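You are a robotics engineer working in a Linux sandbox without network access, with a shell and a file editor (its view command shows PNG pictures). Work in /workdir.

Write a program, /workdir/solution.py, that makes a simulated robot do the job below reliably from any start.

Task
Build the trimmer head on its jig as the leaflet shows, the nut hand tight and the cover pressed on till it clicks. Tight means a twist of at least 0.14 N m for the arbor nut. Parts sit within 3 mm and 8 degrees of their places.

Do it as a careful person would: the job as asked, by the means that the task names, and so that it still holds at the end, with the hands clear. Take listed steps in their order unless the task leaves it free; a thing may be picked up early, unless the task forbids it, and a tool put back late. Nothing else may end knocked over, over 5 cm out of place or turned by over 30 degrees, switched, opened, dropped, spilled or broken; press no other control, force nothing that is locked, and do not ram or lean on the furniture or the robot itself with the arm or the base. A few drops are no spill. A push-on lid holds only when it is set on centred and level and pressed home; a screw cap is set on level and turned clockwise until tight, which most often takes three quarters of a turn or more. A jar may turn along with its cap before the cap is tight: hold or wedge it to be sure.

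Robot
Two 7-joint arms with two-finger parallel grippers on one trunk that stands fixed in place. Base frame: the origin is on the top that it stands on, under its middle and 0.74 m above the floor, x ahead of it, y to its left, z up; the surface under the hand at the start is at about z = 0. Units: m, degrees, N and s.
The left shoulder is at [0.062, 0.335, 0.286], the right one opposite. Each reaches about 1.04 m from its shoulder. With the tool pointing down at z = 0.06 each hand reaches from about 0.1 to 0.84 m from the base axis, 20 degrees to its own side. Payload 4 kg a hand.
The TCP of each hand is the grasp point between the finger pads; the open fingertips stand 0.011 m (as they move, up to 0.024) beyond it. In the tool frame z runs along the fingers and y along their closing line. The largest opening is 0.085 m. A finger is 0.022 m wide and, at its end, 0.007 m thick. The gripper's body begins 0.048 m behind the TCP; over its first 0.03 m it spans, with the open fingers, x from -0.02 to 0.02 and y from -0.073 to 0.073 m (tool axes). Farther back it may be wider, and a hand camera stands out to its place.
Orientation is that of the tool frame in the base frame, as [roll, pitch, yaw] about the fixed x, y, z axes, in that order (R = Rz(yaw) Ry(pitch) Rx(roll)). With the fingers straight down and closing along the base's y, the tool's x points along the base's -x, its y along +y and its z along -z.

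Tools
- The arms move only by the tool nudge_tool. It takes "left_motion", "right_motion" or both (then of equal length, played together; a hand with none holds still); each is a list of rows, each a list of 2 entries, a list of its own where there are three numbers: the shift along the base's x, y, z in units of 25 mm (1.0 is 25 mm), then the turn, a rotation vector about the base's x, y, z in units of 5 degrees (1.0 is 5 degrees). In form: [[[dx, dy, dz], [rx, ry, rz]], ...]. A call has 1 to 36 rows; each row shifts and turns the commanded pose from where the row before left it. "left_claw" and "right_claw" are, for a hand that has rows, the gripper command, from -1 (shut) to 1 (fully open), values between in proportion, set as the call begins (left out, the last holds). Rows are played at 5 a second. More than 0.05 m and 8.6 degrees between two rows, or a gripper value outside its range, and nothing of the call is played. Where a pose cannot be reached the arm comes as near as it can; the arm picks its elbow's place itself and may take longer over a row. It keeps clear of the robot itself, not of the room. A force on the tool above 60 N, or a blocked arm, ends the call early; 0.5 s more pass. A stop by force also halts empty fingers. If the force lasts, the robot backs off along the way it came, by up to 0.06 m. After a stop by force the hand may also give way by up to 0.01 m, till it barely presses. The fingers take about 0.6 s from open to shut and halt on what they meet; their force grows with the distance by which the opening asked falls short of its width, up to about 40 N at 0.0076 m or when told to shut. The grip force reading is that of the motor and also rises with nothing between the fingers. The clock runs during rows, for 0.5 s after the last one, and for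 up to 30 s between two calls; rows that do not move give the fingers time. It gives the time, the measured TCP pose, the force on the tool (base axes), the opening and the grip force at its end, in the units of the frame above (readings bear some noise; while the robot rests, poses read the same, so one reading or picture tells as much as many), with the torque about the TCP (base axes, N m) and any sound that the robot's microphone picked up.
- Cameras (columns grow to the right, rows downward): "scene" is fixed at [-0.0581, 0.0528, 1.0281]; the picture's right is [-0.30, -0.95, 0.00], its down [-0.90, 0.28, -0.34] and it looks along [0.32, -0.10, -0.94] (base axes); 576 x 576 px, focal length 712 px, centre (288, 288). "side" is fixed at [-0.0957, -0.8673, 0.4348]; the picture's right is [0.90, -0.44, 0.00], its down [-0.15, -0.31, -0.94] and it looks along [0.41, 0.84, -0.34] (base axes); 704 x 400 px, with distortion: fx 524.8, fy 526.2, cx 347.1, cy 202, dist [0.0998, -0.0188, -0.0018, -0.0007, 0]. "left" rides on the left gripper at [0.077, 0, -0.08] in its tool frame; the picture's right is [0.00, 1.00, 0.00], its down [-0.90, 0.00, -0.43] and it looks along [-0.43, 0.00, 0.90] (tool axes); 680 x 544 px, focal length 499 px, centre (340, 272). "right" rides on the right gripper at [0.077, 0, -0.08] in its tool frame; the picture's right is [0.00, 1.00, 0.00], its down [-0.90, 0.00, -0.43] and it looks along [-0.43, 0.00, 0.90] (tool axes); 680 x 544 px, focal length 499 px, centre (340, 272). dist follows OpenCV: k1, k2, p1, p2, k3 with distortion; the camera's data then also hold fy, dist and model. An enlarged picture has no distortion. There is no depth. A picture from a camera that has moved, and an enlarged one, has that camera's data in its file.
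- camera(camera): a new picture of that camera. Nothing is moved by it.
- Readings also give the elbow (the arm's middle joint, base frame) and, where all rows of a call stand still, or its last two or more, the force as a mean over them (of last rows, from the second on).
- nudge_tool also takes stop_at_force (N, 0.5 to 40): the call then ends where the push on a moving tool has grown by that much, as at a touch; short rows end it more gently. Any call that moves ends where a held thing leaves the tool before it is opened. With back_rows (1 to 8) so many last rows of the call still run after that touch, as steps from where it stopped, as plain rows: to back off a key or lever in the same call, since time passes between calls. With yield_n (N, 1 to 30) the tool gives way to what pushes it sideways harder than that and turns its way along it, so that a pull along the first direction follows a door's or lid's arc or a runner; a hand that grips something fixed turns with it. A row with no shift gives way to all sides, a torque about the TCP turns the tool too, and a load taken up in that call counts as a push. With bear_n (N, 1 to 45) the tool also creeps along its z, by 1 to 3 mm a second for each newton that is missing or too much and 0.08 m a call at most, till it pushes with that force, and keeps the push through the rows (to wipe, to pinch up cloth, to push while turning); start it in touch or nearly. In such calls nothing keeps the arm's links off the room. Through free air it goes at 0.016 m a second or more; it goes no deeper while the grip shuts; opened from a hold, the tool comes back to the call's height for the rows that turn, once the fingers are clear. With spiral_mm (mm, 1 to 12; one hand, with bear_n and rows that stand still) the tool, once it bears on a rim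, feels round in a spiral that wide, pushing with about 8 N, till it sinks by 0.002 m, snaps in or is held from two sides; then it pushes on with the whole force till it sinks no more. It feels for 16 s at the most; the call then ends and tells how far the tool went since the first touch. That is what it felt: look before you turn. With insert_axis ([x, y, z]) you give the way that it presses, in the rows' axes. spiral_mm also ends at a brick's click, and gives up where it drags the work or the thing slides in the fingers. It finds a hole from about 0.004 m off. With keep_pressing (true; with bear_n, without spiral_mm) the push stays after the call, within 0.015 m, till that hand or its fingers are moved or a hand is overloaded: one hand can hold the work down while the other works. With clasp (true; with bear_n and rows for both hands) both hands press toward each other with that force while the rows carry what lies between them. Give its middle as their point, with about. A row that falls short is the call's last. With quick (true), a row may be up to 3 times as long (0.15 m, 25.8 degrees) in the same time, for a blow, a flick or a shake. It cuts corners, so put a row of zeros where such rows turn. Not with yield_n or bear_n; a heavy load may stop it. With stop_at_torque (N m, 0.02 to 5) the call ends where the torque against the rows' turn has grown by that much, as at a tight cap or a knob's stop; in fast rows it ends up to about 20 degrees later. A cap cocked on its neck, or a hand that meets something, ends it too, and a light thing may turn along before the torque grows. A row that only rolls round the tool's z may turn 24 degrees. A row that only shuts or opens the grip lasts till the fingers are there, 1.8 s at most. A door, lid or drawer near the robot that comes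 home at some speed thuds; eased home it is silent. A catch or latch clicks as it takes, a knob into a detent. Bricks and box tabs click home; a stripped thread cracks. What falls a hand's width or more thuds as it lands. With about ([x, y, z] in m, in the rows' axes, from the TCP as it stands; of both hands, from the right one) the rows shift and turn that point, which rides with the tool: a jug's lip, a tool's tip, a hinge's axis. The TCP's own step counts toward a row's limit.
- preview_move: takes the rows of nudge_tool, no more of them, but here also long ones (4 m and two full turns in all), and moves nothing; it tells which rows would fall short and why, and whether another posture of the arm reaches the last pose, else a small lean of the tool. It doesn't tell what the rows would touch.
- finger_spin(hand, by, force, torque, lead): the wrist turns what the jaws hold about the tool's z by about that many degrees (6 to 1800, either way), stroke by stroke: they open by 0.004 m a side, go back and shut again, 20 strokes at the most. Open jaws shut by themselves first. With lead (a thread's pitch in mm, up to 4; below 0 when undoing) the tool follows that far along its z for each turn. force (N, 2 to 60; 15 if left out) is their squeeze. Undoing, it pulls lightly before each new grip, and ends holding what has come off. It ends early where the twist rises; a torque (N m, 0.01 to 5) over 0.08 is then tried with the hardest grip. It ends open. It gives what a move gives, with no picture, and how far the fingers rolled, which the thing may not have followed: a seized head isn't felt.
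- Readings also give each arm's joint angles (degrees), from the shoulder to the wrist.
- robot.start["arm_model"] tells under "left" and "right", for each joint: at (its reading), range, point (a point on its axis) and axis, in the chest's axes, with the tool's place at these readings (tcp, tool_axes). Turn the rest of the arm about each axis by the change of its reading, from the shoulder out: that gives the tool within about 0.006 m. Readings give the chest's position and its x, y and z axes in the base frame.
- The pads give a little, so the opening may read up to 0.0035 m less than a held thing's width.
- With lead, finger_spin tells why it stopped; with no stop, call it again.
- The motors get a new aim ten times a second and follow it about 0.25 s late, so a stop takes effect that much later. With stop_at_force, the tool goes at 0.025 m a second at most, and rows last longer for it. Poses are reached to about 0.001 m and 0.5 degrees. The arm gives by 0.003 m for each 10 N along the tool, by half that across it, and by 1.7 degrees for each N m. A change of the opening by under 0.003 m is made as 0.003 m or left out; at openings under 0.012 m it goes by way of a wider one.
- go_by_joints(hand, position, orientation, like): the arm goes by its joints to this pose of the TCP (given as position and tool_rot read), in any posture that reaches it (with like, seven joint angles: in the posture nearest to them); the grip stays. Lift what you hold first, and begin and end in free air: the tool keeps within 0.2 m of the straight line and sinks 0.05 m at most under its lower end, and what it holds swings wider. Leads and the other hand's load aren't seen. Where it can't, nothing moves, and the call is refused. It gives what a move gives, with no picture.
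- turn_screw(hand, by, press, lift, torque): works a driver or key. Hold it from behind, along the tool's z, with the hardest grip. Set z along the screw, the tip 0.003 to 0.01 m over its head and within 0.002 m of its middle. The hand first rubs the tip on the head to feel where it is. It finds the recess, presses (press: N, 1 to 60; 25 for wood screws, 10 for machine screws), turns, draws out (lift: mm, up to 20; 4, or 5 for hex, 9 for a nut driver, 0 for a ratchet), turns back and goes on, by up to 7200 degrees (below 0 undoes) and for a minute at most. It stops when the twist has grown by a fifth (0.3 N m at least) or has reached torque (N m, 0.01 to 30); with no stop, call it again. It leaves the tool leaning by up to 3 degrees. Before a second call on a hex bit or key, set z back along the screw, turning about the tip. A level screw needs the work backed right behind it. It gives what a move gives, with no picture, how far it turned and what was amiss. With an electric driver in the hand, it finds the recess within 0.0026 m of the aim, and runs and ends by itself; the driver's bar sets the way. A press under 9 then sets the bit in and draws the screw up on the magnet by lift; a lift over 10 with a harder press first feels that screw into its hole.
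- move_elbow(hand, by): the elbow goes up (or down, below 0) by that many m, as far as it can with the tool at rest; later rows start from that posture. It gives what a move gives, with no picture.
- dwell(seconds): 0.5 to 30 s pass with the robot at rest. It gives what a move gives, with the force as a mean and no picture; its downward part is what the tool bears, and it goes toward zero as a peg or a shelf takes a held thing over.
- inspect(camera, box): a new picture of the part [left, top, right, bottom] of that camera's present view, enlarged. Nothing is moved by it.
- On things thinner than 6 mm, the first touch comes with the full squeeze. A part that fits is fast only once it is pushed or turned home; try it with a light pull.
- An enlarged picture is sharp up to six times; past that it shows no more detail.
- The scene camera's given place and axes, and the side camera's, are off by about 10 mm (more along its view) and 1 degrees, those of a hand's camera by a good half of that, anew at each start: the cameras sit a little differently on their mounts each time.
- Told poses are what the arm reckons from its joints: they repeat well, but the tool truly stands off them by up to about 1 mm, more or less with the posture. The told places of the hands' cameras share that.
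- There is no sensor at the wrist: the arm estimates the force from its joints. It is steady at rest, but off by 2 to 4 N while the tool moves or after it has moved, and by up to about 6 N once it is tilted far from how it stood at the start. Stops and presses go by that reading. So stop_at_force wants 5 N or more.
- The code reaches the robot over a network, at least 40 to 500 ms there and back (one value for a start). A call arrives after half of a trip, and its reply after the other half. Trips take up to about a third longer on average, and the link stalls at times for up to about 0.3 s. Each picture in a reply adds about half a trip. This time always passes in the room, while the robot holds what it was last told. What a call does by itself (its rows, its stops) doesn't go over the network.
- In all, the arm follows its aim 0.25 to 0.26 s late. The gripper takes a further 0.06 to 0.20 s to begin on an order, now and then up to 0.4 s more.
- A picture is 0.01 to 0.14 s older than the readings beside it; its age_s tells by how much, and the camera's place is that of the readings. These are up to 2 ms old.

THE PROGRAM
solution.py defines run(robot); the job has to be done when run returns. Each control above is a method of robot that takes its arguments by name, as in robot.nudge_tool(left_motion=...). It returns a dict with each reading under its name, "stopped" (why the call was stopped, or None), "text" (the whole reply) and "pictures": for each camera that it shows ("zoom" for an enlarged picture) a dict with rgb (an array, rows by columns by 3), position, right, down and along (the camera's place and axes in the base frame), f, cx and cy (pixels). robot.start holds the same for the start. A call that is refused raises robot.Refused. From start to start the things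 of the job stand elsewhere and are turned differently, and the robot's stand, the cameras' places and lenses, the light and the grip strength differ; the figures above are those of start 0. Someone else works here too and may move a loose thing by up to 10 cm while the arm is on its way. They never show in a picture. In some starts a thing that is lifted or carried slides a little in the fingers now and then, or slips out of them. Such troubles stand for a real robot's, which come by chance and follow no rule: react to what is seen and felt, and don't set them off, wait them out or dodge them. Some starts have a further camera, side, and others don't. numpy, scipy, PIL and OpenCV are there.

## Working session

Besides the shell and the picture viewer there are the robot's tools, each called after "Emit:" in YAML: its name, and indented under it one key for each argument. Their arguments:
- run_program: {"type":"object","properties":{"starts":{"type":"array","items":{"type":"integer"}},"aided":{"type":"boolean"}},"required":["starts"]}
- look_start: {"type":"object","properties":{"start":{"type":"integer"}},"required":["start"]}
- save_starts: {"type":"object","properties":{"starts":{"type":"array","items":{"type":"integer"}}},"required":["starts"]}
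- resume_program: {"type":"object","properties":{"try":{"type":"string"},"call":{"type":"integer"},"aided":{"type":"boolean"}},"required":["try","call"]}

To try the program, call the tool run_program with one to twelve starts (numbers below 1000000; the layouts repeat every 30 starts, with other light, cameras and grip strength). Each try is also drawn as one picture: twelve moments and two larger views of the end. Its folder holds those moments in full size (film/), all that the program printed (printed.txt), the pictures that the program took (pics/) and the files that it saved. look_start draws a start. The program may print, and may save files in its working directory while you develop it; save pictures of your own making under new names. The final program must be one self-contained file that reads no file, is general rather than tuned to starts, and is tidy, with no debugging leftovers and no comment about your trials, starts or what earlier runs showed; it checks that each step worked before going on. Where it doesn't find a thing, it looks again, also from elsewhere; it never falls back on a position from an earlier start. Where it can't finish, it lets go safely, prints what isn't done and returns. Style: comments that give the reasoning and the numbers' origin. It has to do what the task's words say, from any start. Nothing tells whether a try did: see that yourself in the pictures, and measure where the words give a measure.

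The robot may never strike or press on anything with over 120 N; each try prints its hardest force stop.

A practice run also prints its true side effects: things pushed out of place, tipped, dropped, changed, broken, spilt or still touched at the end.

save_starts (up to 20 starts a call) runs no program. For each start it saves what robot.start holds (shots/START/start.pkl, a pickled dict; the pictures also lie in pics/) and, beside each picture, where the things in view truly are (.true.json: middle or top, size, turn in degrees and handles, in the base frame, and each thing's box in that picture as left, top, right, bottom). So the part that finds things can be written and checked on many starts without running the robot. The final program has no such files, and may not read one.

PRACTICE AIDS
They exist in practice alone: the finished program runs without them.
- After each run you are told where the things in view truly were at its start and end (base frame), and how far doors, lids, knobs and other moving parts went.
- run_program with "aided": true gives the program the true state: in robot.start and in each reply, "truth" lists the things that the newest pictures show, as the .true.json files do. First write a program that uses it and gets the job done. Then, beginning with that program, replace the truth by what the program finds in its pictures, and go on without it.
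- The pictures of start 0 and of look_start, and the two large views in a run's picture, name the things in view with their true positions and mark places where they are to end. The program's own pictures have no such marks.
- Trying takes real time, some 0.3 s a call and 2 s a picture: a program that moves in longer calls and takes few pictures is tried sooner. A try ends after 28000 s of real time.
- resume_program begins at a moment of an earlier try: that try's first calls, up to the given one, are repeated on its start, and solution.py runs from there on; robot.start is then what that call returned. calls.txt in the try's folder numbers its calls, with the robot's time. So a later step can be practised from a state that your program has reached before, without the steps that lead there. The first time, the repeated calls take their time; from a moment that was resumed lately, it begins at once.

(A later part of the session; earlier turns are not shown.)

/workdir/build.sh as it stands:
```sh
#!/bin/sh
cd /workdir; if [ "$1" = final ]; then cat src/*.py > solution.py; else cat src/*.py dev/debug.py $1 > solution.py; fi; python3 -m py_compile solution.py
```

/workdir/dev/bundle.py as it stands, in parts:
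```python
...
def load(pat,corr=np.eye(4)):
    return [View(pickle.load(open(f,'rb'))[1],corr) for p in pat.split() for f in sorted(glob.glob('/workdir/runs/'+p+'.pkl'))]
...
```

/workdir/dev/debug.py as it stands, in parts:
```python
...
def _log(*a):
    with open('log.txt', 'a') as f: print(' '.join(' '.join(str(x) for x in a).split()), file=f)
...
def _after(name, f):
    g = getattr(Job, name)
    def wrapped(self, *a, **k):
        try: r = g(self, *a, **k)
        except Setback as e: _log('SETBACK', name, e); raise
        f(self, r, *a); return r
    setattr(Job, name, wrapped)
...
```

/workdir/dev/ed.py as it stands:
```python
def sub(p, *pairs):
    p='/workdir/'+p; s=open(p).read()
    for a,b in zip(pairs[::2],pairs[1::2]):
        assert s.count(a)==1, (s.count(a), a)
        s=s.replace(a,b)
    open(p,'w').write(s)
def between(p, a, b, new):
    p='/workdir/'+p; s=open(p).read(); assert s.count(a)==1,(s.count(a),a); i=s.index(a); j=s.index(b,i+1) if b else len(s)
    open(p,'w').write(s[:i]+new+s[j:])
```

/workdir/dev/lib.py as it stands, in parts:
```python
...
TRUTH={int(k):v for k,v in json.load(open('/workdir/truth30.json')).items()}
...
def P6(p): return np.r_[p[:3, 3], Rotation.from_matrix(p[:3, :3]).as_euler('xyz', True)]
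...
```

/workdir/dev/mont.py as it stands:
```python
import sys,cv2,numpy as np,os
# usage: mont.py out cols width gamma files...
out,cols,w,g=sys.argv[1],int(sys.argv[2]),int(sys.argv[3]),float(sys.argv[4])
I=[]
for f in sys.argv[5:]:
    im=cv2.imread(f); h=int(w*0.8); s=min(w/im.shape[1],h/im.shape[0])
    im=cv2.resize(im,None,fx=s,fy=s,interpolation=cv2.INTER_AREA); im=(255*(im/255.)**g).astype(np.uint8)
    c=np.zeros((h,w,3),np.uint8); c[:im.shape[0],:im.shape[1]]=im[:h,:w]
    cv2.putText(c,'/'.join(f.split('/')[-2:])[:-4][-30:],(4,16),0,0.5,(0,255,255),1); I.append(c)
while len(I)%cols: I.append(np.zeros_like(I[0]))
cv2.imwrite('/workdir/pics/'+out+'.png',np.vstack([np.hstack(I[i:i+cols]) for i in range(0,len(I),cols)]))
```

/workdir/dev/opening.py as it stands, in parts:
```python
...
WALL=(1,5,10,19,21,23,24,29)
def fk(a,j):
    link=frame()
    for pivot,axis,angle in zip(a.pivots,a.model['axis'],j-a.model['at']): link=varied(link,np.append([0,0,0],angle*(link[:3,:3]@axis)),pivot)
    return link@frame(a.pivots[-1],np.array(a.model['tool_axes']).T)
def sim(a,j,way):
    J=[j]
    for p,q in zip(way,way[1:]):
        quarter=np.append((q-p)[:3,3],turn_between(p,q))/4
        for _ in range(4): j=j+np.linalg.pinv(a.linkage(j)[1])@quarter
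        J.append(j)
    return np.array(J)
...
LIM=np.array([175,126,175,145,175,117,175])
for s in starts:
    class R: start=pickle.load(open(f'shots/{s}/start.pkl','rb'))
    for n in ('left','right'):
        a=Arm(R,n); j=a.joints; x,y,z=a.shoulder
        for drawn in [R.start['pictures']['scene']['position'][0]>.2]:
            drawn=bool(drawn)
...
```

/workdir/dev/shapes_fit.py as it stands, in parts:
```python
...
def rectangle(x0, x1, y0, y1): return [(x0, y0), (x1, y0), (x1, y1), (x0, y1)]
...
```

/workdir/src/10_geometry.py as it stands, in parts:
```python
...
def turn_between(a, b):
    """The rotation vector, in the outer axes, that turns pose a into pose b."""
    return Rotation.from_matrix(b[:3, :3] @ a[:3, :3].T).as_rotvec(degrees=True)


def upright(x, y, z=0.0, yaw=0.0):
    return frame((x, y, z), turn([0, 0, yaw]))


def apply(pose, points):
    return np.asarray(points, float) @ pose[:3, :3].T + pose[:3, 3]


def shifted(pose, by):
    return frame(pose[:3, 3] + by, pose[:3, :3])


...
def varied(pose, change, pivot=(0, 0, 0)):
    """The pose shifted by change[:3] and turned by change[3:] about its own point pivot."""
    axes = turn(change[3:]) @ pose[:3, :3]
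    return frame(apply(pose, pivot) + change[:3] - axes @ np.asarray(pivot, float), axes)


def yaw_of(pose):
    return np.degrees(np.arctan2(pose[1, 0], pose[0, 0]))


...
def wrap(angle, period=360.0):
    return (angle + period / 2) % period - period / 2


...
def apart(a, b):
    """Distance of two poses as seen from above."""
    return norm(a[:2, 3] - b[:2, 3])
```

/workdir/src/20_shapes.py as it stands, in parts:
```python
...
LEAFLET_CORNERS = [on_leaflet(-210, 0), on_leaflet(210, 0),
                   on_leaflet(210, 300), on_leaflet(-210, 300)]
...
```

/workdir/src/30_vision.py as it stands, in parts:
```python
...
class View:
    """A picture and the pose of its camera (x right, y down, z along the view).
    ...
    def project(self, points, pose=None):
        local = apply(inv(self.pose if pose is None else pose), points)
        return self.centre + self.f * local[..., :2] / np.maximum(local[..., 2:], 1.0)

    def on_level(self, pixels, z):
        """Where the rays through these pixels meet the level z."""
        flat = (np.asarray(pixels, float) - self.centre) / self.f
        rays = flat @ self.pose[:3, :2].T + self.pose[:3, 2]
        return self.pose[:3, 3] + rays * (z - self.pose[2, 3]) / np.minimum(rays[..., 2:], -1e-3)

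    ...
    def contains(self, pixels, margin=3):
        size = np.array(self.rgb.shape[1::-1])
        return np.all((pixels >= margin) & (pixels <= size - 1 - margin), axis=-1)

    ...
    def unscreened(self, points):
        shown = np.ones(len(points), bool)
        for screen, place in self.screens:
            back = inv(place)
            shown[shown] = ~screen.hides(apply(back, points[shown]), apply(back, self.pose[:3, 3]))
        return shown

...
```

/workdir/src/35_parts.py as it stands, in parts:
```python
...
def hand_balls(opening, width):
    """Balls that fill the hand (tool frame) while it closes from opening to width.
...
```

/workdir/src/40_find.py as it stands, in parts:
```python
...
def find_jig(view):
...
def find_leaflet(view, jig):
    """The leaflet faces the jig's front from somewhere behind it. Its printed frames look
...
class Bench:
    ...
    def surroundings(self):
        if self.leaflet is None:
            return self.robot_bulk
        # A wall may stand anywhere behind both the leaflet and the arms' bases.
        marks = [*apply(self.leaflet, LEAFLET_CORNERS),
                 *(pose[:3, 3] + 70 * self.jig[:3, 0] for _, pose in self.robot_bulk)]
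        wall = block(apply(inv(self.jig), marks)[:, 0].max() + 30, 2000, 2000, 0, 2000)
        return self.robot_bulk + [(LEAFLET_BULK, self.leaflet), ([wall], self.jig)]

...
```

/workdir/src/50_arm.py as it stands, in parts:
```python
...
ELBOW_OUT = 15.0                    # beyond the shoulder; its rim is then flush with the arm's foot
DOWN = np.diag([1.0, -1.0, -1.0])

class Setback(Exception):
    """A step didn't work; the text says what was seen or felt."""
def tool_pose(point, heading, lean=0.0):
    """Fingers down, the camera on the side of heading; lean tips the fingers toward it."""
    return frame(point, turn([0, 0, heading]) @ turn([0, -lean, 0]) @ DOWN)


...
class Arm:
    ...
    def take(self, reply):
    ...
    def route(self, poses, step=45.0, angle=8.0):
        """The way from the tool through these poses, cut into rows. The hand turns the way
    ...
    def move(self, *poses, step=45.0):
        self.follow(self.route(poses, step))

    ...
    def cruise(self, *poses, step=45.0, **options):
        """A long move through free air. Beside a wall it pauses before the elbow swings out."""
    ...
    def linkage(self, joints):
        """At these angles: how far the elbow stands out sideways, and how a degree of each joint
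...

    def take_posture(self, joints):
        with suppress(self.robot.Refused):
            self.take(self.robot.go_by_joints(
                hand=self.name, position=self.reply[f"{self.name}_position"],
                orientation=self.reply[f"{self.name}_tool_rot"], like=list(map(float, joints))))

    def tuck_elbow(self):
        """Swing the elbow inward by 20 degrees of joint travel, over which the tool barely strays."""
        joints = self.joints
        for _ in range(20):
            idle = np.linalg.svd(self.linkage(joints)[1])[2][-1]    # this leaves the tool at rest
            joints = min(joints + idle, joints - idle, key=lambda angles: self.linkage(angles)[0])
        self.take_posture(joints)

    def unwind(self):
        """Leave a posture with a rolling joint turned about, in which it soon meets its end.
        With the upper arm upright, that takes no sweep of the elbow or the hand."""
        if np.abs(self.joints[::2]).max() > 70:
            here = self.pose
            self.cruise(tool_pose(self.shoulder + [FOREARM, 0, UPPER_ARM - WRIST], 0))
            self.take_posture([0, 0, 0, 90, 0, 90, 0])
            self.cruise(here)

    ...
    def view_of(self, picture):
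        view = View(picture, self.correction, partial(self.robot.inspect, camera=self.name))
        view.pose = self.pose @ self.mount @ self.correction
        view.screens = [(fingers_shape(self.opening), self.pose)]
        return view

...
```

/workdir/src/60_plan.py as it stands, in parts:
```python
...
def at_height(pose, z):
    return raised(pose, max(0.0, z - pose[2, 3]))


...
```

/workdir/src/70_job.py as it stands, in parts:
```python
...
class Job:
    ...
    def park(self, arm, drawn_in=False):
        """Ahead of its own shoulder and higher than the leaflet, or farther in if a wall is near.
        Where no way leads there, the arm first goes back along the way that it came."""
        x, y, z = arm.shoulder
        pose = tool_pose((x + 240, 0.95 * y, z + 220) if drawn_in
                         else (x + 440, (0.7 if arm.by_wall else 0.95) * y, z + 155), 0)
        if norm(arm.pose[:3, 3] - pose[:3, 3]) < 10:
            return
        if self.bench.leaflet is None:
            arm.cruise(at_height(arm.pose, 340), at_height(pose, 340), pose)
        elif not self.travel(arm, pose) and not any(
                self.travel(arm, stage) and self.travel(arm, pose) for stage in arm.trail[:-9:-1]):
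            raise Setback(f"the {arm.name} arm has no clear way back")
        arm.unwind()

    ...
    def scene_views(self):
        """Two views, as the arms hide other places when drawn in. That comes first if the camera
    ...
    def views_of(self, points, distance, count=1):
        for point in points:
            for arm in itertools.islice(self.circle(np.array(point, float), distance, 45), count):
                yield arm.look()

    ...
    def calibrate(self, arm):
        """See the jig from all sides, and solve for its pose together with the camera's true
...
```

```bash
cd /workdir && cat > /tmp/e.py <<'EOF'
exec(open('/workdir/dev/ed.py').read())
sub('src/40_find.py',
'''        # A wall may stand anywhere behind both the leaflet and the arms' bases.
        marks = [*apply(self.leaflet, LEAFLET_CORNERS),
                 *(pose[:3, 3] + 70 * self.jig[:3, 0] for _, pose in self.robot_bulk)]
''','''        # A wall may stand anywhere behind the leaflet, the arms' bases and the parked hands.
        marks = [*apply(self.leaflet, LEAFLET_CORNERS), (630, 0, 0),
                 *(pose[:3, 3] + 70 * self.jig[:3, 0] for _, pose in self.robot_bulk)]
''')
sub('src/50_arm.py',
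'''DOWN = np.diag''','''STRAIGHT = (0, 0, 0, 90, 0, 90, 0)  # the upper arm upright, the rolling joints at their middles
DOWN = np.diag''',
'''    def take_posture(self, joints):
        with suppress(self.robot.Refused):
            self.take(self.robot.go_by_joints(
                hand=self.name, position=self.reply[f"{self.name}_position"],
                orientation=self.reply[f"{self.name}_tool_rot"], like=list(map(float, joints))))
''','''    def take_posture(self, joints, pose):
        with suppress(self.robot.Refused):
            self.take(self.robot.go_by_joints(
                hand=self.name, position=(pose[:3, 3] / 1000).tolist(),
                orientation=Rotation.from_matrix(pose[:3, :3]).as_euler("xyz", True).tolist(),
                like=list(map(float, joints))))
''',
'''        self.take_posture(joints)
''','''        self.take_posture(joints, self.pose)
''',
'self.take_posture([0, 0, 0, 90, 0, 90, 0])','self.take_posture(STRAIGHT, self.pose)')
sub('src/70_job.py',
'''        if self.bench.leaflet is None:
            arm.cruise(at_height(arm.pose, 340), at_height(pose, 340), pose)
''','''        if self.bench.leaflet is None:      # by the joints, as they may start in any posture
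            arm.move(at_height(arm.pose, 340))
            arm.take_posture(STRAIGHT, pose)
            arm.cruise(at_height(pose, 340), pose)
''')
EOF
python3 /tmp/e.py; cat > /tmp/t.py <<'EOF'
src=open('/workdir/dev/opening.py').read(); exec(src[:src.index('for s in starts:')])
rows=[]
for s in starts:
    class R: start=pickle.load(open(f'shots/{s}/start.pkl','rb'))
    A=[Arm(R,n) for n in ('left','right')]; other=A[1].pose[:3,3]
    for a in A:
        x,y,z=a.shoulder; drawn=R.start['pictures']['scene']['position'][0]>.2
        pose=tool_pose((x + 240, 0.95 * y, z + 220) if drawn else (x + 440, (0.7 if a.by_wall else 0.95) * y, z + 155), 0)
        j0=sim(a,a.joints,a.route([at_height(a.pose,340)]))[-1]
        j1=least_squares(lambda j:np.r_[(fk(a,j)-pose)[:3,3],turn_between(fk(a,j),pose),.01*(j-STRAIGHT)],np.array(STRAIGHT,float)).x
        T=[fk(a,q) for q in np.linspace(j0,j1,21)]; E=np.array([a.linkage(q)[0] for q in np.linspace(j0,j1,21)])
        c,r=hand_balls(85,0); B=np.array([apply(t,c) for t in T]); out=(a.side*B[...,1]+r).max(1)
        rows.append((s,s%30 in WALL,a.side,(B[...,2]-r).min(),E.max()-max(E[0],15),out.max()-max(out[0],400),min(norm((t[:3,3]-other)[:2]) for t in T),(B[...,0]+r).max(),out[0],out.max()))
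        other=pose[:3,3]
rows=np.array(rows,float); print('z',rows[:,3].min(),'E',rows[:,4].max(),'apart',rows[:,6].min(),'x',rows[:,7].max())
print(rows[(rows[:,1]>0)&(rows[:,2]>0)&(rows[:,5]>0)].round())
EOF
python3 /tmp/t.py
```

```text
z 293.50103844736765 E 11.23033919118825 apart 257.40562965142476 x 628.6529204706904
[[ 91.   1.   1. 316. -13.  21. 435. 580. 431. 451.]
 [ 83.   1.   1. 316. -13.  13. 397. 563. 455. 468.]
 [ 24.   1.   1. 316. -12.   7. 409. 526. 470. 477.]
 [ 84.   1.   1. 316. -12.  11. 410. 548. 474. 485.]]
```

```bash
cd /workdir && cat > dev/scene_eval.py <<'EOF'
exec(open('/workdir/dev/lib.py').read())
from multiprocessing import Pool
def one(s):
    st=pickle.load(open(f'shots/{s}/start.pkl','rb')); v=View(st['pictures']['scene']); jig=find_jig(v)
    if jig is None: return s,None
    lf=find_leaflet(v,jig); t=TRUTH[s%30][-1]
    tl=next(x for x in json.load(open(f'shots/{s}/pics/000_scene.true.json'))['things'] if x['name']=='leaflet') if t['name']!='leaflet' else t
    return s,(P6(jig)[[0,1,5]],np.r_[apply(lf,(96,0,0))[:2]-1000*np.array(tl['centre'][:2]),wrap(yaw_of(lf)-tl['yaw']-90,180)])
starts=sorted(map(int,os.listdir('shots')),key=lambda s:(s%30,s))
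with Pool(2) as p: R=dict(p.map(one,starts))
pickle.dump(R,open('/tmp/scene.pkl','wb'))
for l in range(30):
    ss=[s for s in starts if s%30==l]; ok=[R[s][0] for s in ss if R[s]]; med=np.median(ok,0) if ok else 0
    print(l,np.round(med).astype(int) if ok else '',' '.join(f'{s}:-' if not R[s] else '%d:j%.0f,%.0f/l%.0f,%.0f'%(s,norm((R[s][0]-med)[:2]),wrap(R[s][0][2]-med[2]),norm(R[s][1][:2]),R[s][1][2]) for s in ss))
EOF
python3 -c "
import json;d=json.load(open('/workdir/shots/38/pics/000_scene.true.json'));print(type(d), list(d)[:3] if isinstance(d,dict) else '')"; time OMP_NUM_THREADS=1 python3 dev/scene_eval.py
```

```text
<class 'dict'> ['time_s', 'things']
0 [311 -99   0] 0:j7,0/l19,-0 60:j3,-0/l9,0 90:j7,-1/l5,-0 120:j27,0/l33,1
1 [566  -6 -89] 1:j7,0/l10,0 61:j4,-0/l21,0 91:j3,-1/l27,0 121:j6,1/l19,1
2 [351  55   0] 2:j13,0/l23,-0 62:j12,-0/l7,-1 92:j2,1/l9,0 122:j4,-0/l7,1
3 [347 -96   0] 3:j20,-0/l20,1 63:j5,0/l8,1 93:j9,-0/l11,1 123:j5,1/l30,2
4 [287 -39   1] 4:j12,-1/l21,-0 64:j14,-0/l23,1 94:j35,0/l56,1 124:j17,1/l18,0
5 [448 -13 -90] 5:j26,1/l28,1 65:j9,-1/l32,1 95:j37,-1/l35,-2 125:j9,1/l17,1
6 [352 -47  -1] 6:j5,-0/l1,-1 66:j12,2/l16,1 96:j7,-0/l8,1 126:j1,0/l2,-1
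7 [369  13   0] 7:j36,-0/l34,2 67:j22,0/l17,-0 97:j5,1/l18,1 127:j13,-1/l32,1
8 [251  48   0] 8:j7,0/l11,-0 38:j18,-0/l21,-1 68:j17,0/l18,-1 98:j14,0/l18,1 128:j23,-2/l28,1
9 [360  99   0] 9:j6,2/l15,1 69:j10,-1/l10,-0 99:j16,0/l19,2 129:j3,-0/l10,2
10 [556 -13 -90] 10:j24,0/l14,1 70:j15,-1/l34,0 100:j25,-0/l30,0 130:j9,0/l5,1
11 [295 106   0] 11:j1,-0/l13,-0 41:j39,2/l57,1 71:j15,1/l32,1 101:j26,-1/l15,1 131:j46,0/l39,0
12 [307 104   0] 12:j30,-0/l30,-1 72:j25,0/l29,0 102:j5,-0/l5,-1 132:j12,0/l9,-0
13 [353   6   0] 13:j33,1/l20,1 73:j7,0/l9,0 103:j4,-0/l8,-1 133:j19,-1/l23,-1
14 [313  39   0] 14:j12,-0/l25,-0 74:j18,-0/l18,-0 104:j16,0/l3,-1 134:j22,1/l35,-0
15 [351 -96   0] 15:j13,0/l29,0 75:j14,0/l25,0 105:j8,-1/l42,-0 135:j24,-0/l20,0
16 [357 -12   0] 16:j14,-0/l27,0 76:j14,-0/l23,-0 106:j34,0/l87,-1 136:j11,0/l4,1
17 [355 -50  -1] 17:j2,-1/l2,-1 77:j13,-0/l11,-1 107:j22,1/l27,1 137:j2,0/l4,-0
18 [362 121  -1] 18:j0,-0/l24,-0 78:j14,1/l29,-0 108:j18,0/l22,-2
19 [537   3 -91] 19:j12,0/l24,1 79:j39,0/l32,-1 109:j5,-1/l6,-0
20 [ 350 -106   -1] 20:j10,0/l25,2 80:j6,-0/l11,-1 110:j0,1/l6,0
21 [566   2 -91] 21:j5,0/l8,-1 81:j30,-0/l27,-2 111:j5,1/l21,-0
22 [288 -50   0] 22:j2,0/l17,-0 82:j37,-1/l22,1 112:j8,1/l26,2
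23 [538  12 -91] 23:j30,-1/l11,-1 83:j0,0/l24,-0 113:j13,0/l35,-0
24 [459 -18 -90] 24:j5,0/l18,-0 84:j15,0/l10,-1 114:j16,-1/l26,1
25 [254  47   0] 25:j26,-1/l31,-0 85:j14,0/l8,-0 115:j9,0/l10,0
26 [317  43   0] 26:j29,-0/l14,-1 86:j2,0/l15,1 116:j0,0/l15,-0
27 [376  52   0] 27:j10,0/l36,0 87:j0,-1/l23,-0 117:j27,0/l6,1
28 [345  -7   0] 28:j7,-0/l21,-0 88:j0,0/l9,0 118:j3,1/l14,1
29 [444  -4 -90] 29:j6,0/l9,-0 89:j10,-1/l11,-0 119:j24,0/l20,1
real	1m12.559s
user	2m8.884s
sys	0m12.636s
```

```bash
cd /workdir && cat >> dev/debug.py <<'EOF'
_after('get_bearings', lambda j, r: _log('NOTE leaflet', apply(j.bench.leaflet, (96, 0, 0))[:2].round(), round(yaw_of(j.bench.leaflet)), 'loose', len(j.bench.loose)))
EOF
./build.sh
```

```text
(no output)
```

Emit:
run_program:
  starts: [38,41,99,114,64,124,69,109,106,131,94,113]

```text
start 38: the program ran to its end; ended at 600 s after 298 calls; force stops 0; side effects: none; picture: runs/043_start38/film.png
truly, at the start (base frame, m): head housing middle [0.315, 0.227, 0.018], turned 104.0 degrees; line eyelet middle [0.237, 0.122, 0.008], turned 100.0 degrees; line eyelet middle [0.357, -0.176, 0.008], turned 94.0 degrees; head spring middle [0.054, 0.217, 0.012], turned 142.0 degrees; wound spool middle [0.225, -0.116, 0.018], turned 161.0 degrees; bump knob middle [0.233, -0.237, 0.014], turned -114.0 degrees; arbor nut middle [0.179, 0.246, 0.008], turned 33.0 degrees; head cover middle [0.406, -0.261, 0.01], turned 1.0 degrees; leaflet middle [0.548, 0.106, 0.133], turned -93.0 degrees
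truly, at the end (base frame, m): head housing middle [0.255, 0.05, 0.063], turned 91.0 degrees; line eyelet middle [0.255, 0.098, 0.073], turned 91.0 degrees; line eyelet middle [0.256, 0.002, 0.073], turned 91.0 degrees; head spring middle [0.255, 0.05, 0.061], turned 156.0 degrees; wound spool middle [0.255, 0.05, 0.071], turned 161.0 degrees; bump knob middle [0.255, 0.05, 0.091], turned -146.0 degrees; arbor nut middle [0.255, 0.05, 0.061], turned 27.0 degrees; head cover middle [0.255, 0.05, 0.086], turned 1.0 degrees; leaflet middle [0.548, 0.106, 0.133], turned -93.0 degrees
The trimmer head is built.

start 41: the program ran to its end; ended at 98 s after 71 calls; force stops 0; side effects: none; picture: runs/043_start41/film.png
truly, at the start (base frame, m): head housing middle [0.346, 0.364, 0.018], turned -154.0 degrees; line eyelet middle [0.315, 0.003, 0.008], turned 123.0 degrees; line eyelet middle [0.3, -0.157, 0.008], turned -141.0 degrees; head spring middle [0.311, 0.214, 0.012], turned -96.0 degrees; wound spool middle [0.177, 0.032, 0.018], turned -5.0 degrees; bump knob middle [0.131, -0.165, 0.014], turned -151.0 degrees; arbor nut middle [0.126, 0.143, 0.008], turned 112.0 degrees; head cover middle [0.485, -0.17, 0.01], turned -176.0 degrees; leaflet middle [0.592, 0.213, 0.133], turned -86.0 degrees
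truly, at the end (base frame, m): head housing middle [0.346, 0.364, 0.018], turned -154.0 degrees; line eyelet middle [0.315, 0.003, 0.008], turned 123.0 degrees; line eyelet middle [0.3, -0.157, 0.008], turned -141.0 degrees; head spring middle [0.311, 0.214, 0.012], turned -96.0 degrees; wound spool middle [0.177, 0.032, 0.018], turned -5.0 degrees; bump knob middle [0.131, -0.165, 0.014], turned -151.0 degrees; arbor nut middle [0.126, 0.143, 0.008], turned 112.0 degrees; head cover middle [0.485, -0.17, 0.01], turned -176.0 degrees; leaflet middle [0.592, 0.213, 0.133], turned -86.0 degrees
Trying again, as the left camera doesn't make out the jig.
Trying again, as the left camera doesn't make out the jig.
Stopped, as the left camera doesn't make out the jig. Not fitted: housing, nut, eyelet, eyelet, spring, spool, knob, cover.

start 99: the program ran to its end; ended at 562 s after 279 calls; force stops 0; side effects: none; picture: runs/043_start99/film.png
truly, at the start (base frame, m): head housing middle [0.406, 0.262, 0.018], turned 132.0 degrees; line eyelet middle [0.237, -0.084, 0.008], turned -131.0 degrees; line eyelet middle [0.38, -0.164, 0.008], turned 45.0 degrees; head spring middle [0.223, 0.159, 0.012], turned 5.0 degrees; wound spool middle [0.414, -0.042, 0.018], turned 144.0 degrees; bump knob middle [0.272, -0.191, 0.014], turned -32.0 degrees; arbor nut middle [0.204, 0.246, 0.008], turned -179.0 degrees; head cover middle [0.517, -0.226, 0.01], turned -158.0 degrees; leaflet middle [0.635, 0.238, 0.133], turned -96.0 degrees
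truly, at the end (base frame, m): head housing middle [0.355, 0.1, 0.063], turned 89.0 degrees; line eyelet middle [0.356, 0.148, 0.073], turned -91.0 degrees; line eyelet middle [0.354, 0.052, 0.073], turned 89.0 degrees; head spring middle [0.355, 0.1, 0.061], turned 5.0 degrees; wound spool middle [0.355, 0.1, 0.071], turned 145.0 degrees; bump knob middle [0.355, 0.1, 0.092], turned -31.0 degrees; arbor nut middle [0.355, 0.1, 0.061], turned 170.0 degrees; head cover middle [0.355, 0.1, 0.086], turned -159.0 degrees; leaflet middle [0.635, 0.238, 0.133], turned -96.0 degrees
The trimmer head is built.

start 114: the program ran to its end; ended at 549 s after 300 calls; force stops 0; side effects: none; picture: runs/043_start114/film.png
truly, at the start (base frame, m): head housing middle [0.624, 0.235, 0.018], turned 67.0 degrees; line eyelet middle [0.605, -0.027, 0.008], turned -53.0 degrees; line eyelet middle [0.239, -0.033, 0.008], turned -66.0 degrees; head spring middle [0.678, 0.043, 0.012], turned -85.0 degrees; wound spool middle [0.196, 0.205, 0.018], turned 115.0 degrees; bump knob middle [0.41, 0.189, 0.014], turned -165.0 degrees; arbor nut middle [0.552, 0.034, 0.008], turned 58.0 degrees; head cover middle [0.215, -0.193, 0.01], turned 5.0 degrees; leaflet middle [0.563, -0.283, 0.133], turned 172.0 degrees
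truly, at the end (base frame, m): head housing middle [0.45, -0.005, 0.063], turned 0.0 degrees; line eyelet middle [0.498, -0.005, 0.073], turned 1.0 degrees; line eyelet middle [0.402, -0.006, 0.073], turned 1.0 degrees; head spring middle [0.45, -0.005, 0.061], turned -86.0 degrees; wound spool middle [0.45, -0.005, 0.071], turned 114.0 degrees; bump knob middle [0.45, -0.005, 0.091], turned -166.0 degrees; arbor nut middle [0.45, -0.005, 0.061], turned 55.0 degrees; head cover middle [0.45, -0.005, 0.086], turned 4.0 degrees; leaflet middle [0.563, -0.283, 0.133], turned 172.0 degrees
The trimmer head is built.

start 64: the program ran to its end; ended at 618 s after 322 calls; force stops 0; side effects: none; picture: runs/043_start64/film.png
truly, at the start (base frame, m): head housing middle [0.175, 0.109, 0.018], turned -165.0 degrees; line eyelet middle [0.401, 0.013, 0.008], turned 46.0 degrees; line eyelet middle [0.222, -0.083, 0.008], turned 59.0 degrees; head spring middle [0.251, 0.379, 0.012], turned -115.0 degrees; wound spool middle [0.34, -0.173, 0.018], turned -85.0 degrees; bump knob middle [0.2, -0.177, 0.014], turned -3.0 degrees; arbor nut middle [0.232, -0.282, 0.008], turned -88.0 degrees; head cover middle [0.345, -0.394, 0.01], turned -160.0 degrees; leaflet middle [0.569, 0.073, 0.133], turned -99.0 degrees
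truly, at the end (base frame, m): head housing middle [0.305, -0.05, 0.063], turned -90.0 degrees; line eyelet middle [0.304, -0.002, 0.073], turned 90.0 degrees; line eyelet middle [0.304, -0.098, 0.073], turned 90.0 degrees; head spring middle [0.304, -0.05, 0.061], turned -87.0 degrees; wound spool middle [0.304, -0.05, 0.071], turned -85.0 degrees; bump knob middle [0.305, -0.05, 0.091], turned -3.0 degrees; arbor nut middle [0.305, -0.05, 0.061], turned -92.0 degrees; head cover middle [0.305, -0.05, 0.086], turned -160.0 degrees; leaflet middle [0.569, 0.073, 0.133], turned -99.0 degrees
The trimmer head is built.

start 124: the program ran to its end; ended at 805 s after 343 calls; force stops 0; side effects: none; picture: runs/043_start124/film.png
truly, at the start (base frame, m): head housing middle [0.175, 0.109, 0.018], turned -165.0 degrees; line eyelet middle [0.401, 0.013, 0.008], turned 46.0 degrees; line eyelet middle [0.222, -0.083, 0.008], turned 59.0 degrees; head spring middle [0.251, 0.379, 0.012], turned -115.0 degrees; wound spool middle [0.34, -0.173, 0.018], turned -85.0 degrees; bump knob middle [0.2, -0.177, 0.014], turned -3.0 degrees; arbor nut middle [0.232, -0.282, 0.008], turned -88.0 degrees; head cover middle [0.345, -0.394, 0.01], turned -160.0 degrees; leaflet middle [0.569, 0.073, 0.133], turned -99.0 degrees
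truly, at the end (base frame, m): head housing middle [0.305, -0.05, 0.063], turned -90.0 degrees; line eyelet middle [0.305, -0.002, 0.073], turned 90.0 degrees; line eyelet middle [0.305, -0.098, 0.073], turned 90.0 degrees; head spring middle [0.305, -0.05, 0.061], turned -115.0 degrees; wound spool middle [0.305, -0.05, 0.071], turned -86.0 degrees; bump knob middle [0.305, -0.051, 0.091], turned -4.0 degrees; arbor nut middle [0.305, -0.05, 0.061], turned -93.0 degrees; head cover middle [0.305, -0.05, 0.086], turned -141.0 degrees; leaflet middle [0.569, 0.073, 0.133], turned -99.0 degrees
Trying again, as the housing is no longer under the hand.
Trying again, as the part has slipped from the right hand.
The trimmer head is built.

start 69: the program ran to its end; ended at 582 s after 303 calls; force stops 0; side effects: none; picture: runs/043_start69/film.png
truly, at the start (base frame, m): head housing middle [0.406, 0.262, 0.018], turned 132.0 degrees; line eyelet middle [0.237, -0.084, 0.008], turned -131.0 degrees; line eyelet middle [0.38, -0.164, 0.008], turned 45.0 degrees; head spring middle [0.223, 0.159, 0.012], turned 5.0 degrees; wound spool middle [0.414, -0.042, 0.018], turned 144.0 degrees; bump knob middle [0.272, -0.191, 0.014], turned -32.0 degrees; arbor nut middle [0.204, 0.246, 0.008], turned -179.0 degrees; head cover middle [0.517, -0.226, 0.01], turned -158.0 degrees; leaflet middle [0.635, 0.237, 0.133], turned -96.0 degrees
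truly, at the end (base frame, m): head housing middle [0.355, 0.1, 0.063], turned 90.0 degrees; line eyelet middle [0.355, 0.147, 0.073], turned -90.0 degrees; line eyelet middle [0.355, 0.052, 0.073], turned 90.0 degrees; head spring middle [0.356, 0.1, 0.061], turned 6.0 degrees; wound spool middle [0.355, 0.1, 0.071], turned 145.0 degrees; bump knob middle [0.356, 0.1, 0.091], turned -31.0 degrees; arbor nut middle [0.355, 0.1, 0.061], turned 177.0 degrees; head cover middle [0.355, 0.1, 0.086], turned -158.0 degrees; leaflet middle [0.635, 0.237, 0.133], turned -96.0 degrees
The trimmer head is built.

start 109: the program ran to its end; ended at 551 s after 291 calls; force stops 0; side effects: none; picture: runs/043_start109/film.png
truly, at the start (base frame, m): head housing middle [0.678, -0.126, 0.018], turned 119.0 degrees; line eyelet middle [0.387, 0.019, 0.008], turned 42.0 degrees; line eyelet middle [0.444, -0.033, 0.008], turned 37.0 degrees; head spring middle [0.671, 0.201, 0.012], turned -157.0 degrees; wound spool middle [0.568, 0.154, 0.018], turned 159.0 degrees; bump knob middle [0.459, 0.116, 0.014], turned -120.0 degrees; arbor nut middle [0.675, 0.259, 0.008], turned -168.0 degrees; head cover middle [0.174, -0.106, 0.01], turned 160.0 degrees; leaflet middle [0.669, -0.326, 0.133], turned -179.0 degrees
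truly, at the end (base frame, m): head housing middle [0.55, -0.005, 0.063], turned -180.0 degrees; line eyelet middle [0.503, -0.005, 0.073], turned 0.0 degrees; line eyelet middle [0.598, -0.005, 0.073], turned -1.0 degrees; head spring middle [0.55, -0.005, 0.061], turned -157.0 degrees; wound spool middle [0.55, -0.005, 0.071], turned 160.0 degrees; bump knob middle [0.551, -0.005, 0.091], turned -120.0 degrees; arbor nut middle [0.55, -0.005, 0.061], turned -170.0 degrees; head cover middle [0.55, -0.005, 0.086], turned 160.0 degrees; leaflet middle [0.669, -0.326, 0.133], turned -179.0 degrees
The trimmer head is built.

start 106: the program ran to its end; ended at 597 s after 300 calls; force stops 0; side effects: none; picture: runs/043_start106/film.png
truly, at the start (base frame, m): head housing middle [0.366, 0.267, 0.018], turned 52.0 degrees; line eyelet middle [0.402, 0.1, 0.008], turned 159.0 degrees; line eyelet middle [0.259, -0.011, 0.008], turned 16.0 degrees; head spring middle [0.206, -0.019, 0.012], turned 126.0 degrees; wound spool middle [0.35, -0.224, 0.018], turned -31.0 degrees; bump knob middle [0.181, -0.229, 0.014], turned 9.0 degrees; arbor nut middle [0.23, 0.11, 0.008], turned -6.0 degrees; head cover middle [0.531, -0.251, 0.01], turned -81.0 degrees; leaflet middle [0.635, 0.12, 0.133], turned -85.0 degrees
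truly, at the end (base frame, m): head housing middle [0.355, 0.0, 0.063], turned 91.0 degrees; line eyelet middle [0.354, 0.048, 0.073], turned 91.0 degrees; line eyelet middle [0.356, -0.048, 0.073], turned 91.0 degrees; head spring middle [0.355, 0.0, 0.061], turned 127.0 degrees; wound spool middle [0.355, 0.0, 0.071], turned -30.0 degrees; bump knob middle [0.355, 0.0, 0.091], turned 10.0 degrees; head cover middle [0.355, 0.0, 0.086], turned -81.0 degrees; leaflet middle [0.635, 0.12, 0.133], turned -85.0 degrees
The trimmer head is built.

start 131: the program ran to its end; ended at 621 s after 296 calls; force stops 0; side effects: none; picture: runs/043_start131/film.png
truly, at the start (base frame, m): head housing middle [0.346, 0.364, 0.018], turned -154.0 degrees; line eyelet middle [0.315, 0.003, 0.008], turned 123.0 degrees; line eyelet middle [0.3, -0.157, 0.008], turned -141.0 degrees; head spring middle [0.311, 0.214, 0.012], turned -96.0 degrees; wound spool middle [0.177, 0.032, 0.018], turned -5.0 degrees; bump knob middle [0.131, -0.165, 0.014], turned -151.0 degrees; arbor nut middle [0.125, 0.143, 0.008], turned 112.0 degrees; head cover middle [0.485, -0.17, 0.01], turned -176.0 degrees; leaflet middle [0.592, 0.213, 0.133], turned -86.0 degrees
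truly, at the end (base frame, m): head housing middle [0.305, 0.1, 0.063], turned 90.0 degrees; line eyelet middle [0.305, 0.148, 0.073], turned 90.0 degrees; line eyelet middle [0.306, 0.052, 0.073], turned -90.0 degrees; head spring middle [0.305, 0.099, 0.061], turned -95.0 degrees; wound spool middle [0.305, 0.1, 0.071], turned -5.0 degrees; bump knob middle [0.306, 0.1, 0.091], turned -150.0 degrees; arbor nut middle [0.305, 0.1, 0.061], turned 102.0 degrees; head cover middle [0.305, 0.1, 0.086], turned -175.0 degrees; leaflet middle [0.592, 0.213, 0.133], turned -86.0 degrees
The trimmer head is built.

start 94: the program ran to its end; ended at 733 s after 409 calls; force stops 0; side effects: none; picture: runs/043_start94/film.png
truly, at the start (base frame, m): head housing middle [0.175, 0.109, 0.018], turned -165.0 degrees; line eyelet middle [0.401, 0.013, 0.008], turned 46.0 degrees; line eyelet middle [0.222, -0.083, 0.008], turned 59.0 degrees; head spring middle [0.251, 0.379, 0.012], turned -115.0 degrees; wound spool middle [0.34, -0.173, 0.018], turned -85.0 degrees; bump knob middle [0.2, -0.177, 0.014], turned -3.0 degrees; arbor nut middle [0.232, -0.282, 0.008], turned -88.0 degrees; head cover middle [0.345, -0.394, 0.01], turned -160.0 degrees; leaflet middle [0.569, 0.073, 0.133], turned -99.0 degrees
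truly, at the end (base frame, m): head housing middle [0.305, -0.05, 0.063], turned -90.0 degrees; line eyelet middle [0.305, -0.002, 0.073], turned 89.0 degrees; line eyelet middle [0.304, -0.097, 0.073], turned 90.0 degrees; head spring middle [0.304, -0.05, 0.061], turned -86.0 degrees; wound spool middle [0.305, -0.049, 0.071], turned -86.0 degrees; bump knob middle [0.305, -0.05, 0.091], turned -4.0 degrees; arbor nut middle [0.305, -0.05, 0.061], turned 58.0 degrees; head cover middle [0.305, -0.05, 0.086], turned -160.0 degrees; leaflet middle [0.569, 0.073, 0.133], turned -99.0 degrees
Trying again, as the part has slipped from the left hand.
Trying again, as the part has slipped from the left hand.
The trimmer head is built.

start 113: the program ran to its end; ended at 617 s after 315 calls; force stops 0; side effects: none; picture: runs/043_start113/film.png
truly, at the start (base frame, m): head housing middle [0.63, 0.203, 0.018], turned -120.0 degrees; line eyelet middle [0.31, 0.045, 0.008], turned -34.0 degrees; line eyelet middle [0.403, 0.071, 0.008], turned -152.0 degrees; head spring middle [0.868, -0.044, 0.012], turned -88.0 degrees; wound spool middle [0.373, 0.197, 0.018], turned -112.0 degrees; bump knob middle [0.448, -0.052, 0.014], turned 64.0 degrees; arbor nut middle [0.508, 0.128, 0.008], turned -7.0 degrees; head cover middle [0.29, -0.205, 0.01], turned 155.0 degrees; leaflet middle [0.639, -0.285, 0.133], turned 177.0 degrees
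truly, at the end (base frame, m): head housing middle [0.55, -0.006, 0.063], turned -180.0 degrees; line eyelet middle [0.502, -0.006, 0.073], turned 2.0 degrees; line eyelet middle [0.598, -0.006, 0.073], turned -180.0 degrees; head spring middle [0.551, -0.005, 0.061], turned -93.0 degrees; wound spool middle [0.55, -0.006, 0.071], turned -113.0 degrees; bump knob middle [0.551, -0.005, 0.091], turned 64.0 degrees; arbor nut middle [0.55, -0.005, 0.061], turned -3.0 degrees; head cover middle [0.55, -0.006, 0.086], turned 159.0 degrees; leaflet middle [0.639, -0.285, 0.133], turned 177.0 degrees
Trying again, as the spring is no longer under the hand.
The trimmer head is built.
```

```bash
cd /workdir && python3 dev/sm.py 043; head -24 runs/043_start41/log.txt | cut -c1-170; python3 dev/mont.py a 3 420 1 $(ls runs/043_start41/d*.jpg | head -6)
```

```text
043_start106  <23:leaflet [635. 122.] 5 loose 8> hou:l4 L.61 | nut:r7 | eye:r8 SP | eye:l106 eye:l7 | spr:r4 SP | spo:l8 SP | kno:l24 | cov:r8 *snap* |
043_start109  <27:leaflet [ 660. -345.] -89 loose 8> hou:r4 | nut:l7 | eye:l7 | eye:l26 | spr:l4 | spo:l8 L.64 | kno:l4 L.61 | cov:l8 cov:l8 *snap* |
043_start113  <24:leaflet [ 635. -286.] -93 loose 8> hou:l4 | nut:l7 | eye:r7 SP | eye:l8 | spr:r119 [139:the spring is no longer under the hand] spr:r124 spr:l4 | spo:r8 | kno:r4 | cov:l8 *snap* |
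043_start114  <32:leaflet [ 561. -286.] -97 loose 8> hou:l4 | nut:l7 | eye:r7 L.56 L.62 | eye:r8 L.64 | spr:l10 | spo:r22 | kno:r4 | cov:l18 *snap* |
043_start124  <23:leaflet [567. 71.] -9 loose 8> hou:r4 [30:the housing is no longer under the hand] hou:r4 | nut:l23 SP | eye:l24 | eye:l123 eye:l7 | spr:r113 spr:r5 | spo:l8 | kno:l12 | cov:r18 *thud* [260:the part has slipped from the right hand] x0/.83v82 cov:r20 *snap* |
043_start131  <23:leaflet [593. 211.] 5 loose 8> hou:l5 | nut:r17 | eye:l7 | eye:l105 eye:l8 | spr:r4 | spo:r8 | kno:l19 | cov:r8 *snap* |
043_start38  <23:leaflet [546. 101.] -4 loose 8> hou:r4 | nut:r30~~~ | eye:l8 | eye:r130 eye:r8 |~~~ spr:r42 | spo:l8 | kno:l16 | cov:r8 *snap* |
043_start41  [21:the left camera doesn't make out the jig] [35:the left camera doesn't make out the jig] [49:the left camera doesn't make out the jig]
043_start64  <26:leaflet [569. 81.] -8 loose 8> hou:r4 | nut:l23 | eye:l12 L.62 SP | eye:l121 eye:l125 eye:l8 | spr:l114 spr:l4 | spo:l8 | kno:l12 | cov:r19 *snap* |
043_start69  <27:leaflet [645. 266.] -7 loose 7> hou:l4 | nut:r26 | eye:l7 | eye:l8 | spr:r5 | spo:l8 | kno:l4 | cov:r8 *snap* |
043_start94  <28:leaflet [562. 78.] -9 loose 8> hou:r4 | nut:l21 [67:the part has slipped from the left hand] x1/.66v94 nut:l24 [88:the part has slipped from the left hand] x90/.94v90 nut:r126 nut:l7 | eye:l18 | eye:l124 eye:l8 | spr:l114 spr:l5 | spo:l8 | kno:l12 | cov:r19 *snap* |
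043_start99  <23:leaflet [639. 237.] -4 loose 8> hou:l4 SP | nut:r26 | eye:l7 | eye:l8 | spr:r4 | spo:l8 | kno:l4 | cov:r8 *snap* |
. l 0.0 __init__/__init__ [399.6 368.7 296.2] h-180 t0 F [0. 0. 0.] w85.3
. r 0.0 __init__/__init__ [375.8 14.3 351.2] h180 t0 F [0. 0. 0.] w85.3
. l 0.8 park/move [399.7 368.5 340.5] h-180 t0 F [-3. 2. -1.] w85.3
. l 8.4 park/take_posture [505.3 312.1 440.7] h0 t0 F [-2. 3. -0.] w85.3 J[ 11 19 14 59 -5 102 2] E-18
. l 9.3 park/cruise [504.7 311. 441.5] h0 t0 F [-2. 2. -0.] w85.3 J[ 11 19 14 59 -5 103 1] E-18
. r 10.1 park/move [375.7 14.2 351.2] h180 t0 F [0. 0. 0.] w85.3
. r 18.0 park/take_posture [ 503.7 -233.7 441.1] h-0 t0 F [-1. 1. -1.] w85.3 J[ 19 21 12 57 -4 103 -9] E-46
. r 18.9 park/cruise [ 504.3 -233. 440.4] h-0 t0 F [-1. 1. -2.] w85.3 J[ 19 20 12 57 -4 103 -9] E-48
. r 22.1 travel/cruise [ 504.8 -316.8 441.1] h0 t0 F [-1. 0. -1.] w85.3 J[ 10 19 14 59 -5 102 2] E-22
. l 27.1 travel/cruise [255.7 106.1 139.6] h-170 t0 F [-1. 2. -2.] w85.3 J[ 28 16 -24 127 10 39 110] E-45
. l 30.5 travel/cruise [255.2 134. 126.1] h-89 t15 F [-2. 2. -2.] w85.3 J[ 14 11 -18 140 -25 23 80] E-12
fit calibrate 0.28 #1
. l 34.0 travel/cruise [298.1 97. 184.8] h-9 t15 F [-0. 2. -1.] w85.3 J[ 43 22 7 107 -10 66 -22] E-100
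fit calibrate 0.27 #2
. l 37.4 travel/cruise [254.8 105.7 140.6] h71 t0 F [-2. 3. 0.] w85.3 J[ 67 14 22 128 -8 39 -110] E-90
fit calibrate 0.18 #3
. l 39.7 travel/cruise [234.5 93. 158.5] h30 t10 F [-1. 3. -1.] w85.3 J[ 77 11 15 127 10 42 -100] E-79
fit calibrate 0.10 #4
. l 43.0 travel/cruise [255.2 105. 179.4] h-49 t0 F [-3. 3. 1.] w85.3 J[ 52 9 3 124 0 47 0] E-46
fit calibrate 0.12 #5
SETBACK calibrate the left camera doesn't make out the jig
SETBACK get_bearings the left camera doesn't make out the jig
. l 46.1 travel/cruise [504.5 311.9 441.3] h0 t0 F [-0. 1. -2.] w85.3 J[ 21 20 32 59 -11 103 7] E-45
. l 52.4 travel/cruise [255.3 104.5 139.6] h-170 t0 F [-2. 1. -1.] w85.3 J[ 44 14 -6 127 2 39 119] E-65
```

View /workdir/pics/a.png

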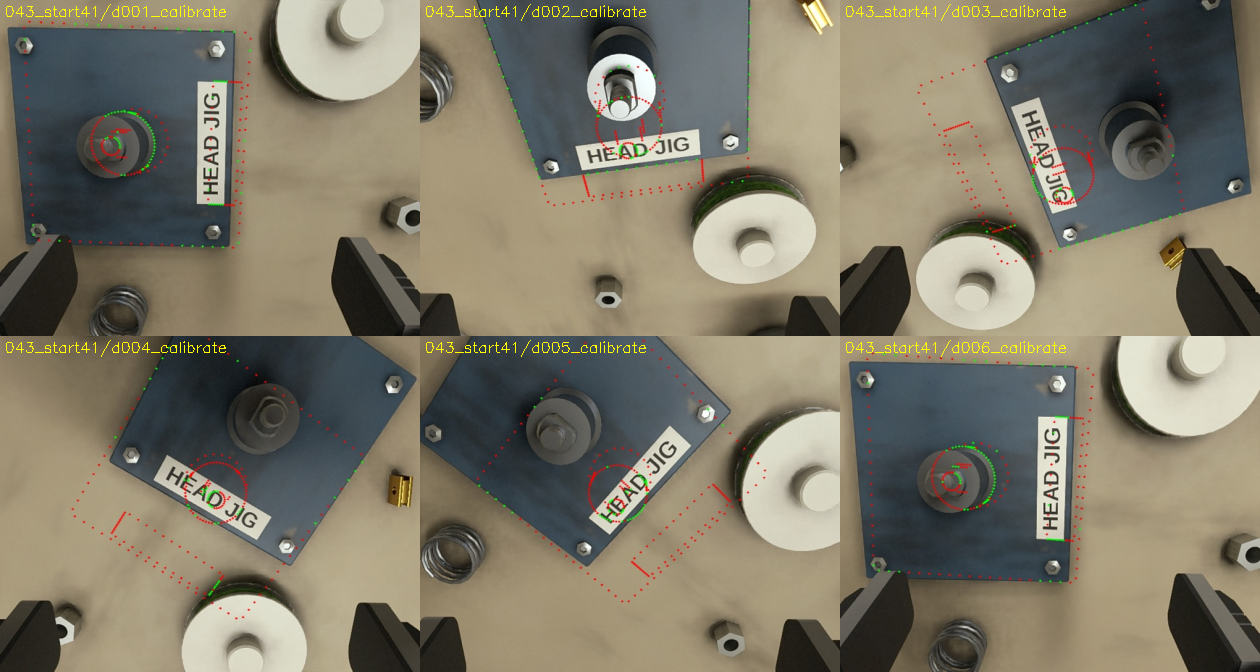

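```bash
cd /workdir && cat > /tmp/t.py <<'EOF'
exec(open('/workdir/dev/lib.py').read())
from multiprocessing import Pool
R=pickle.load(open('/tmp/scene.pkl','rb'))
def truejig(l):
    m=np.median([R[s][0] for s in R if s%30==l],0)
    return upright(round((m[0]-5)/50)*50+5,round(m[1]/50)*50) if abs(m[2])<45 else upright(round(m[0]/100-.5)*100+50,-5,0,-90)
def one(s):
    st=pickle.load(open(f'shots/{s}/start.pkl','rb')); v=View(st['pictures']['scene']); seen=find_jig(v); jig=truejig(s%30)
    T={t['name']:t for t in json.load(open(f'shots/{s}/pics/000_scene.true.json'))['things']}
    lf=find_leaflet(v,seen); px=v.project(apply(lf,LEAFLET_CORNERS[:2]))
    marks=rectangle(-65,65,65,10); out=[]
    tl=T['leaflet']; true=apply(upright(*1000*np.array(tl['centre'][:2]),0,wrap(tl['yaw']+90-yaw_of(jig),180)+yaw_of(jig))@upright(-96,0),LEAFLET_CORNERS[:2])
    out.append(norm((v.on_level(px,4)+(jig-seen)[:3,3]-true)[:,:2],axis=1).max())
    want=v.project(apply(seen,marks))
    for w in (1,2.5):
        x=least_squares(lambda x: np.append(w*(v.project(apply(jig,marks),varied(v.told,x))-want),x/[10,10,10,1,1,1]),np.zeros(6)).x
        u=copy.copy(v); u.pose=varied(v.told,x); out.append(norm((u.on_level(px,4)-true)[:,:2],axis=1).max())
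    return s,out
with Pool(2) as p: O=dict(p.map(one,list(R)))
A=np.array(list(O.values())); print(np.percentile(A,[50,75,90,97,100],axis=0)); print({s:np.round(o).tolist() for s,o in O.items() if max(o)>20})
EOF
OMP_NUM_THREADS=1 python3 /tmp/t.py
```

```text
[[  6.32   4.91   4.97]
 [  9.02   8.27   8.89]
 [ 12.56  12.96  13.2 ]
 [ 18.06  21.1   22.77]
 [107.13 107.95 107.85]]
{123: [22.0, 18.0, 17.0], 65: [18.0, 19.0, 20.0], 128: [14.0, 22.0, 24.0], 105: [43.0, 45.0, 45.0], 106: [107.0, 108.0, 108.0], 109: [16.0, 21.0, 23.0], 20: [18.0, 20.0, 21.0]}
```

```bash
cd /workdir && cat > /tmp/e.py <<'EOF'
exec(open('/workdir/dev/ed.py').read())
between('src/70_job.py','        ahead = self.views_of(itertools.product((350','        for view in self.scene_views():\n            bench.scan','''        # That camera may be off by 50 mm, so it only tells where a hand looks first.
        places = [] if in_scene is None else [in_scene[:3, 3]]
        places += itertools.product((350, 600), (0, 250, -250), [0])
        for jig in map(find_jig, self.views_of(places, 370)):
            if jig is not None:
                break
        else:
            raise Setback("the jig is nowhere to be seen")
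        in_scene = jig if in_scene is None else in_scene
        from_jig = inv(in_scene) @ find_leaflet(scene, in_scene)
        bench.jig, bench.leaflet = jig, jig @ from_jig
        for arm in self.arms:
            arm.by_wall = arm.side * jig[1, 0] > 0.5    # the wall is behind the jig
        for arm in sorted(self.arms, key=lambda arm: arm is not self.arm):
            self.calibrate(arm)
        bench.leaflet = bench.jig @ from_jig
        self.scene_correction = inv(scene.told) @ shifted(scene.pose, (bench.jig - in_scene)[:3, 3])
''')
EOF
python3 /tmp/e.py; cat > /tmp/t2.py <<'EOF'
src=open('/tmp/t.py').read(); exec(src[:src.index('def one')])
def one(s):
    class Rb: start=pickle.load(open(f'shots/{s}/start.pkl','rb')); inspect=print
    out=[]
    for n in ('left','right'):
        a=Arm(Rb,n); v=a.view_of(Rb.start['pictures'][n]); jig=truejig(s%30); c=apply(jig,rectangle(-65,65,65,10)); vis=(v.contains(v.project(c))&v.unscreened(c)).sum()
        f=find_jig(v); out.append((s,vis,-1 if f is None else apart(f,jig),0 if f is None else wrap(yaw_of(f)-yaw_of(jig))))
    return out
with Pool(2) as p: O=np.array(sum(p.map(one,list(R)),[]),float)
for vis in range(5):
    o=O[O[:,1]==vis]; print(vis,len(o),'missed',o[o[:,2]<0,0] if vis>2 else (o[:,2]<0).sum(),'max err',o[:,2].max().round(1),abs(o[:,3]).max().round(1))
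EOF
OMP_NUM_THREADS=1 python3 /tmp/t2.py
```

```text
0 45 missed 42 max err 635.5 144.8
1 54 missed 46 max err 592.5 179.5
2 72 missed 33 max err 547.2 179.4
3 7 missed [109.  29.  89.] max err 6.4 1.0
4 42 missed [130.] max err 12.6 2.4
```

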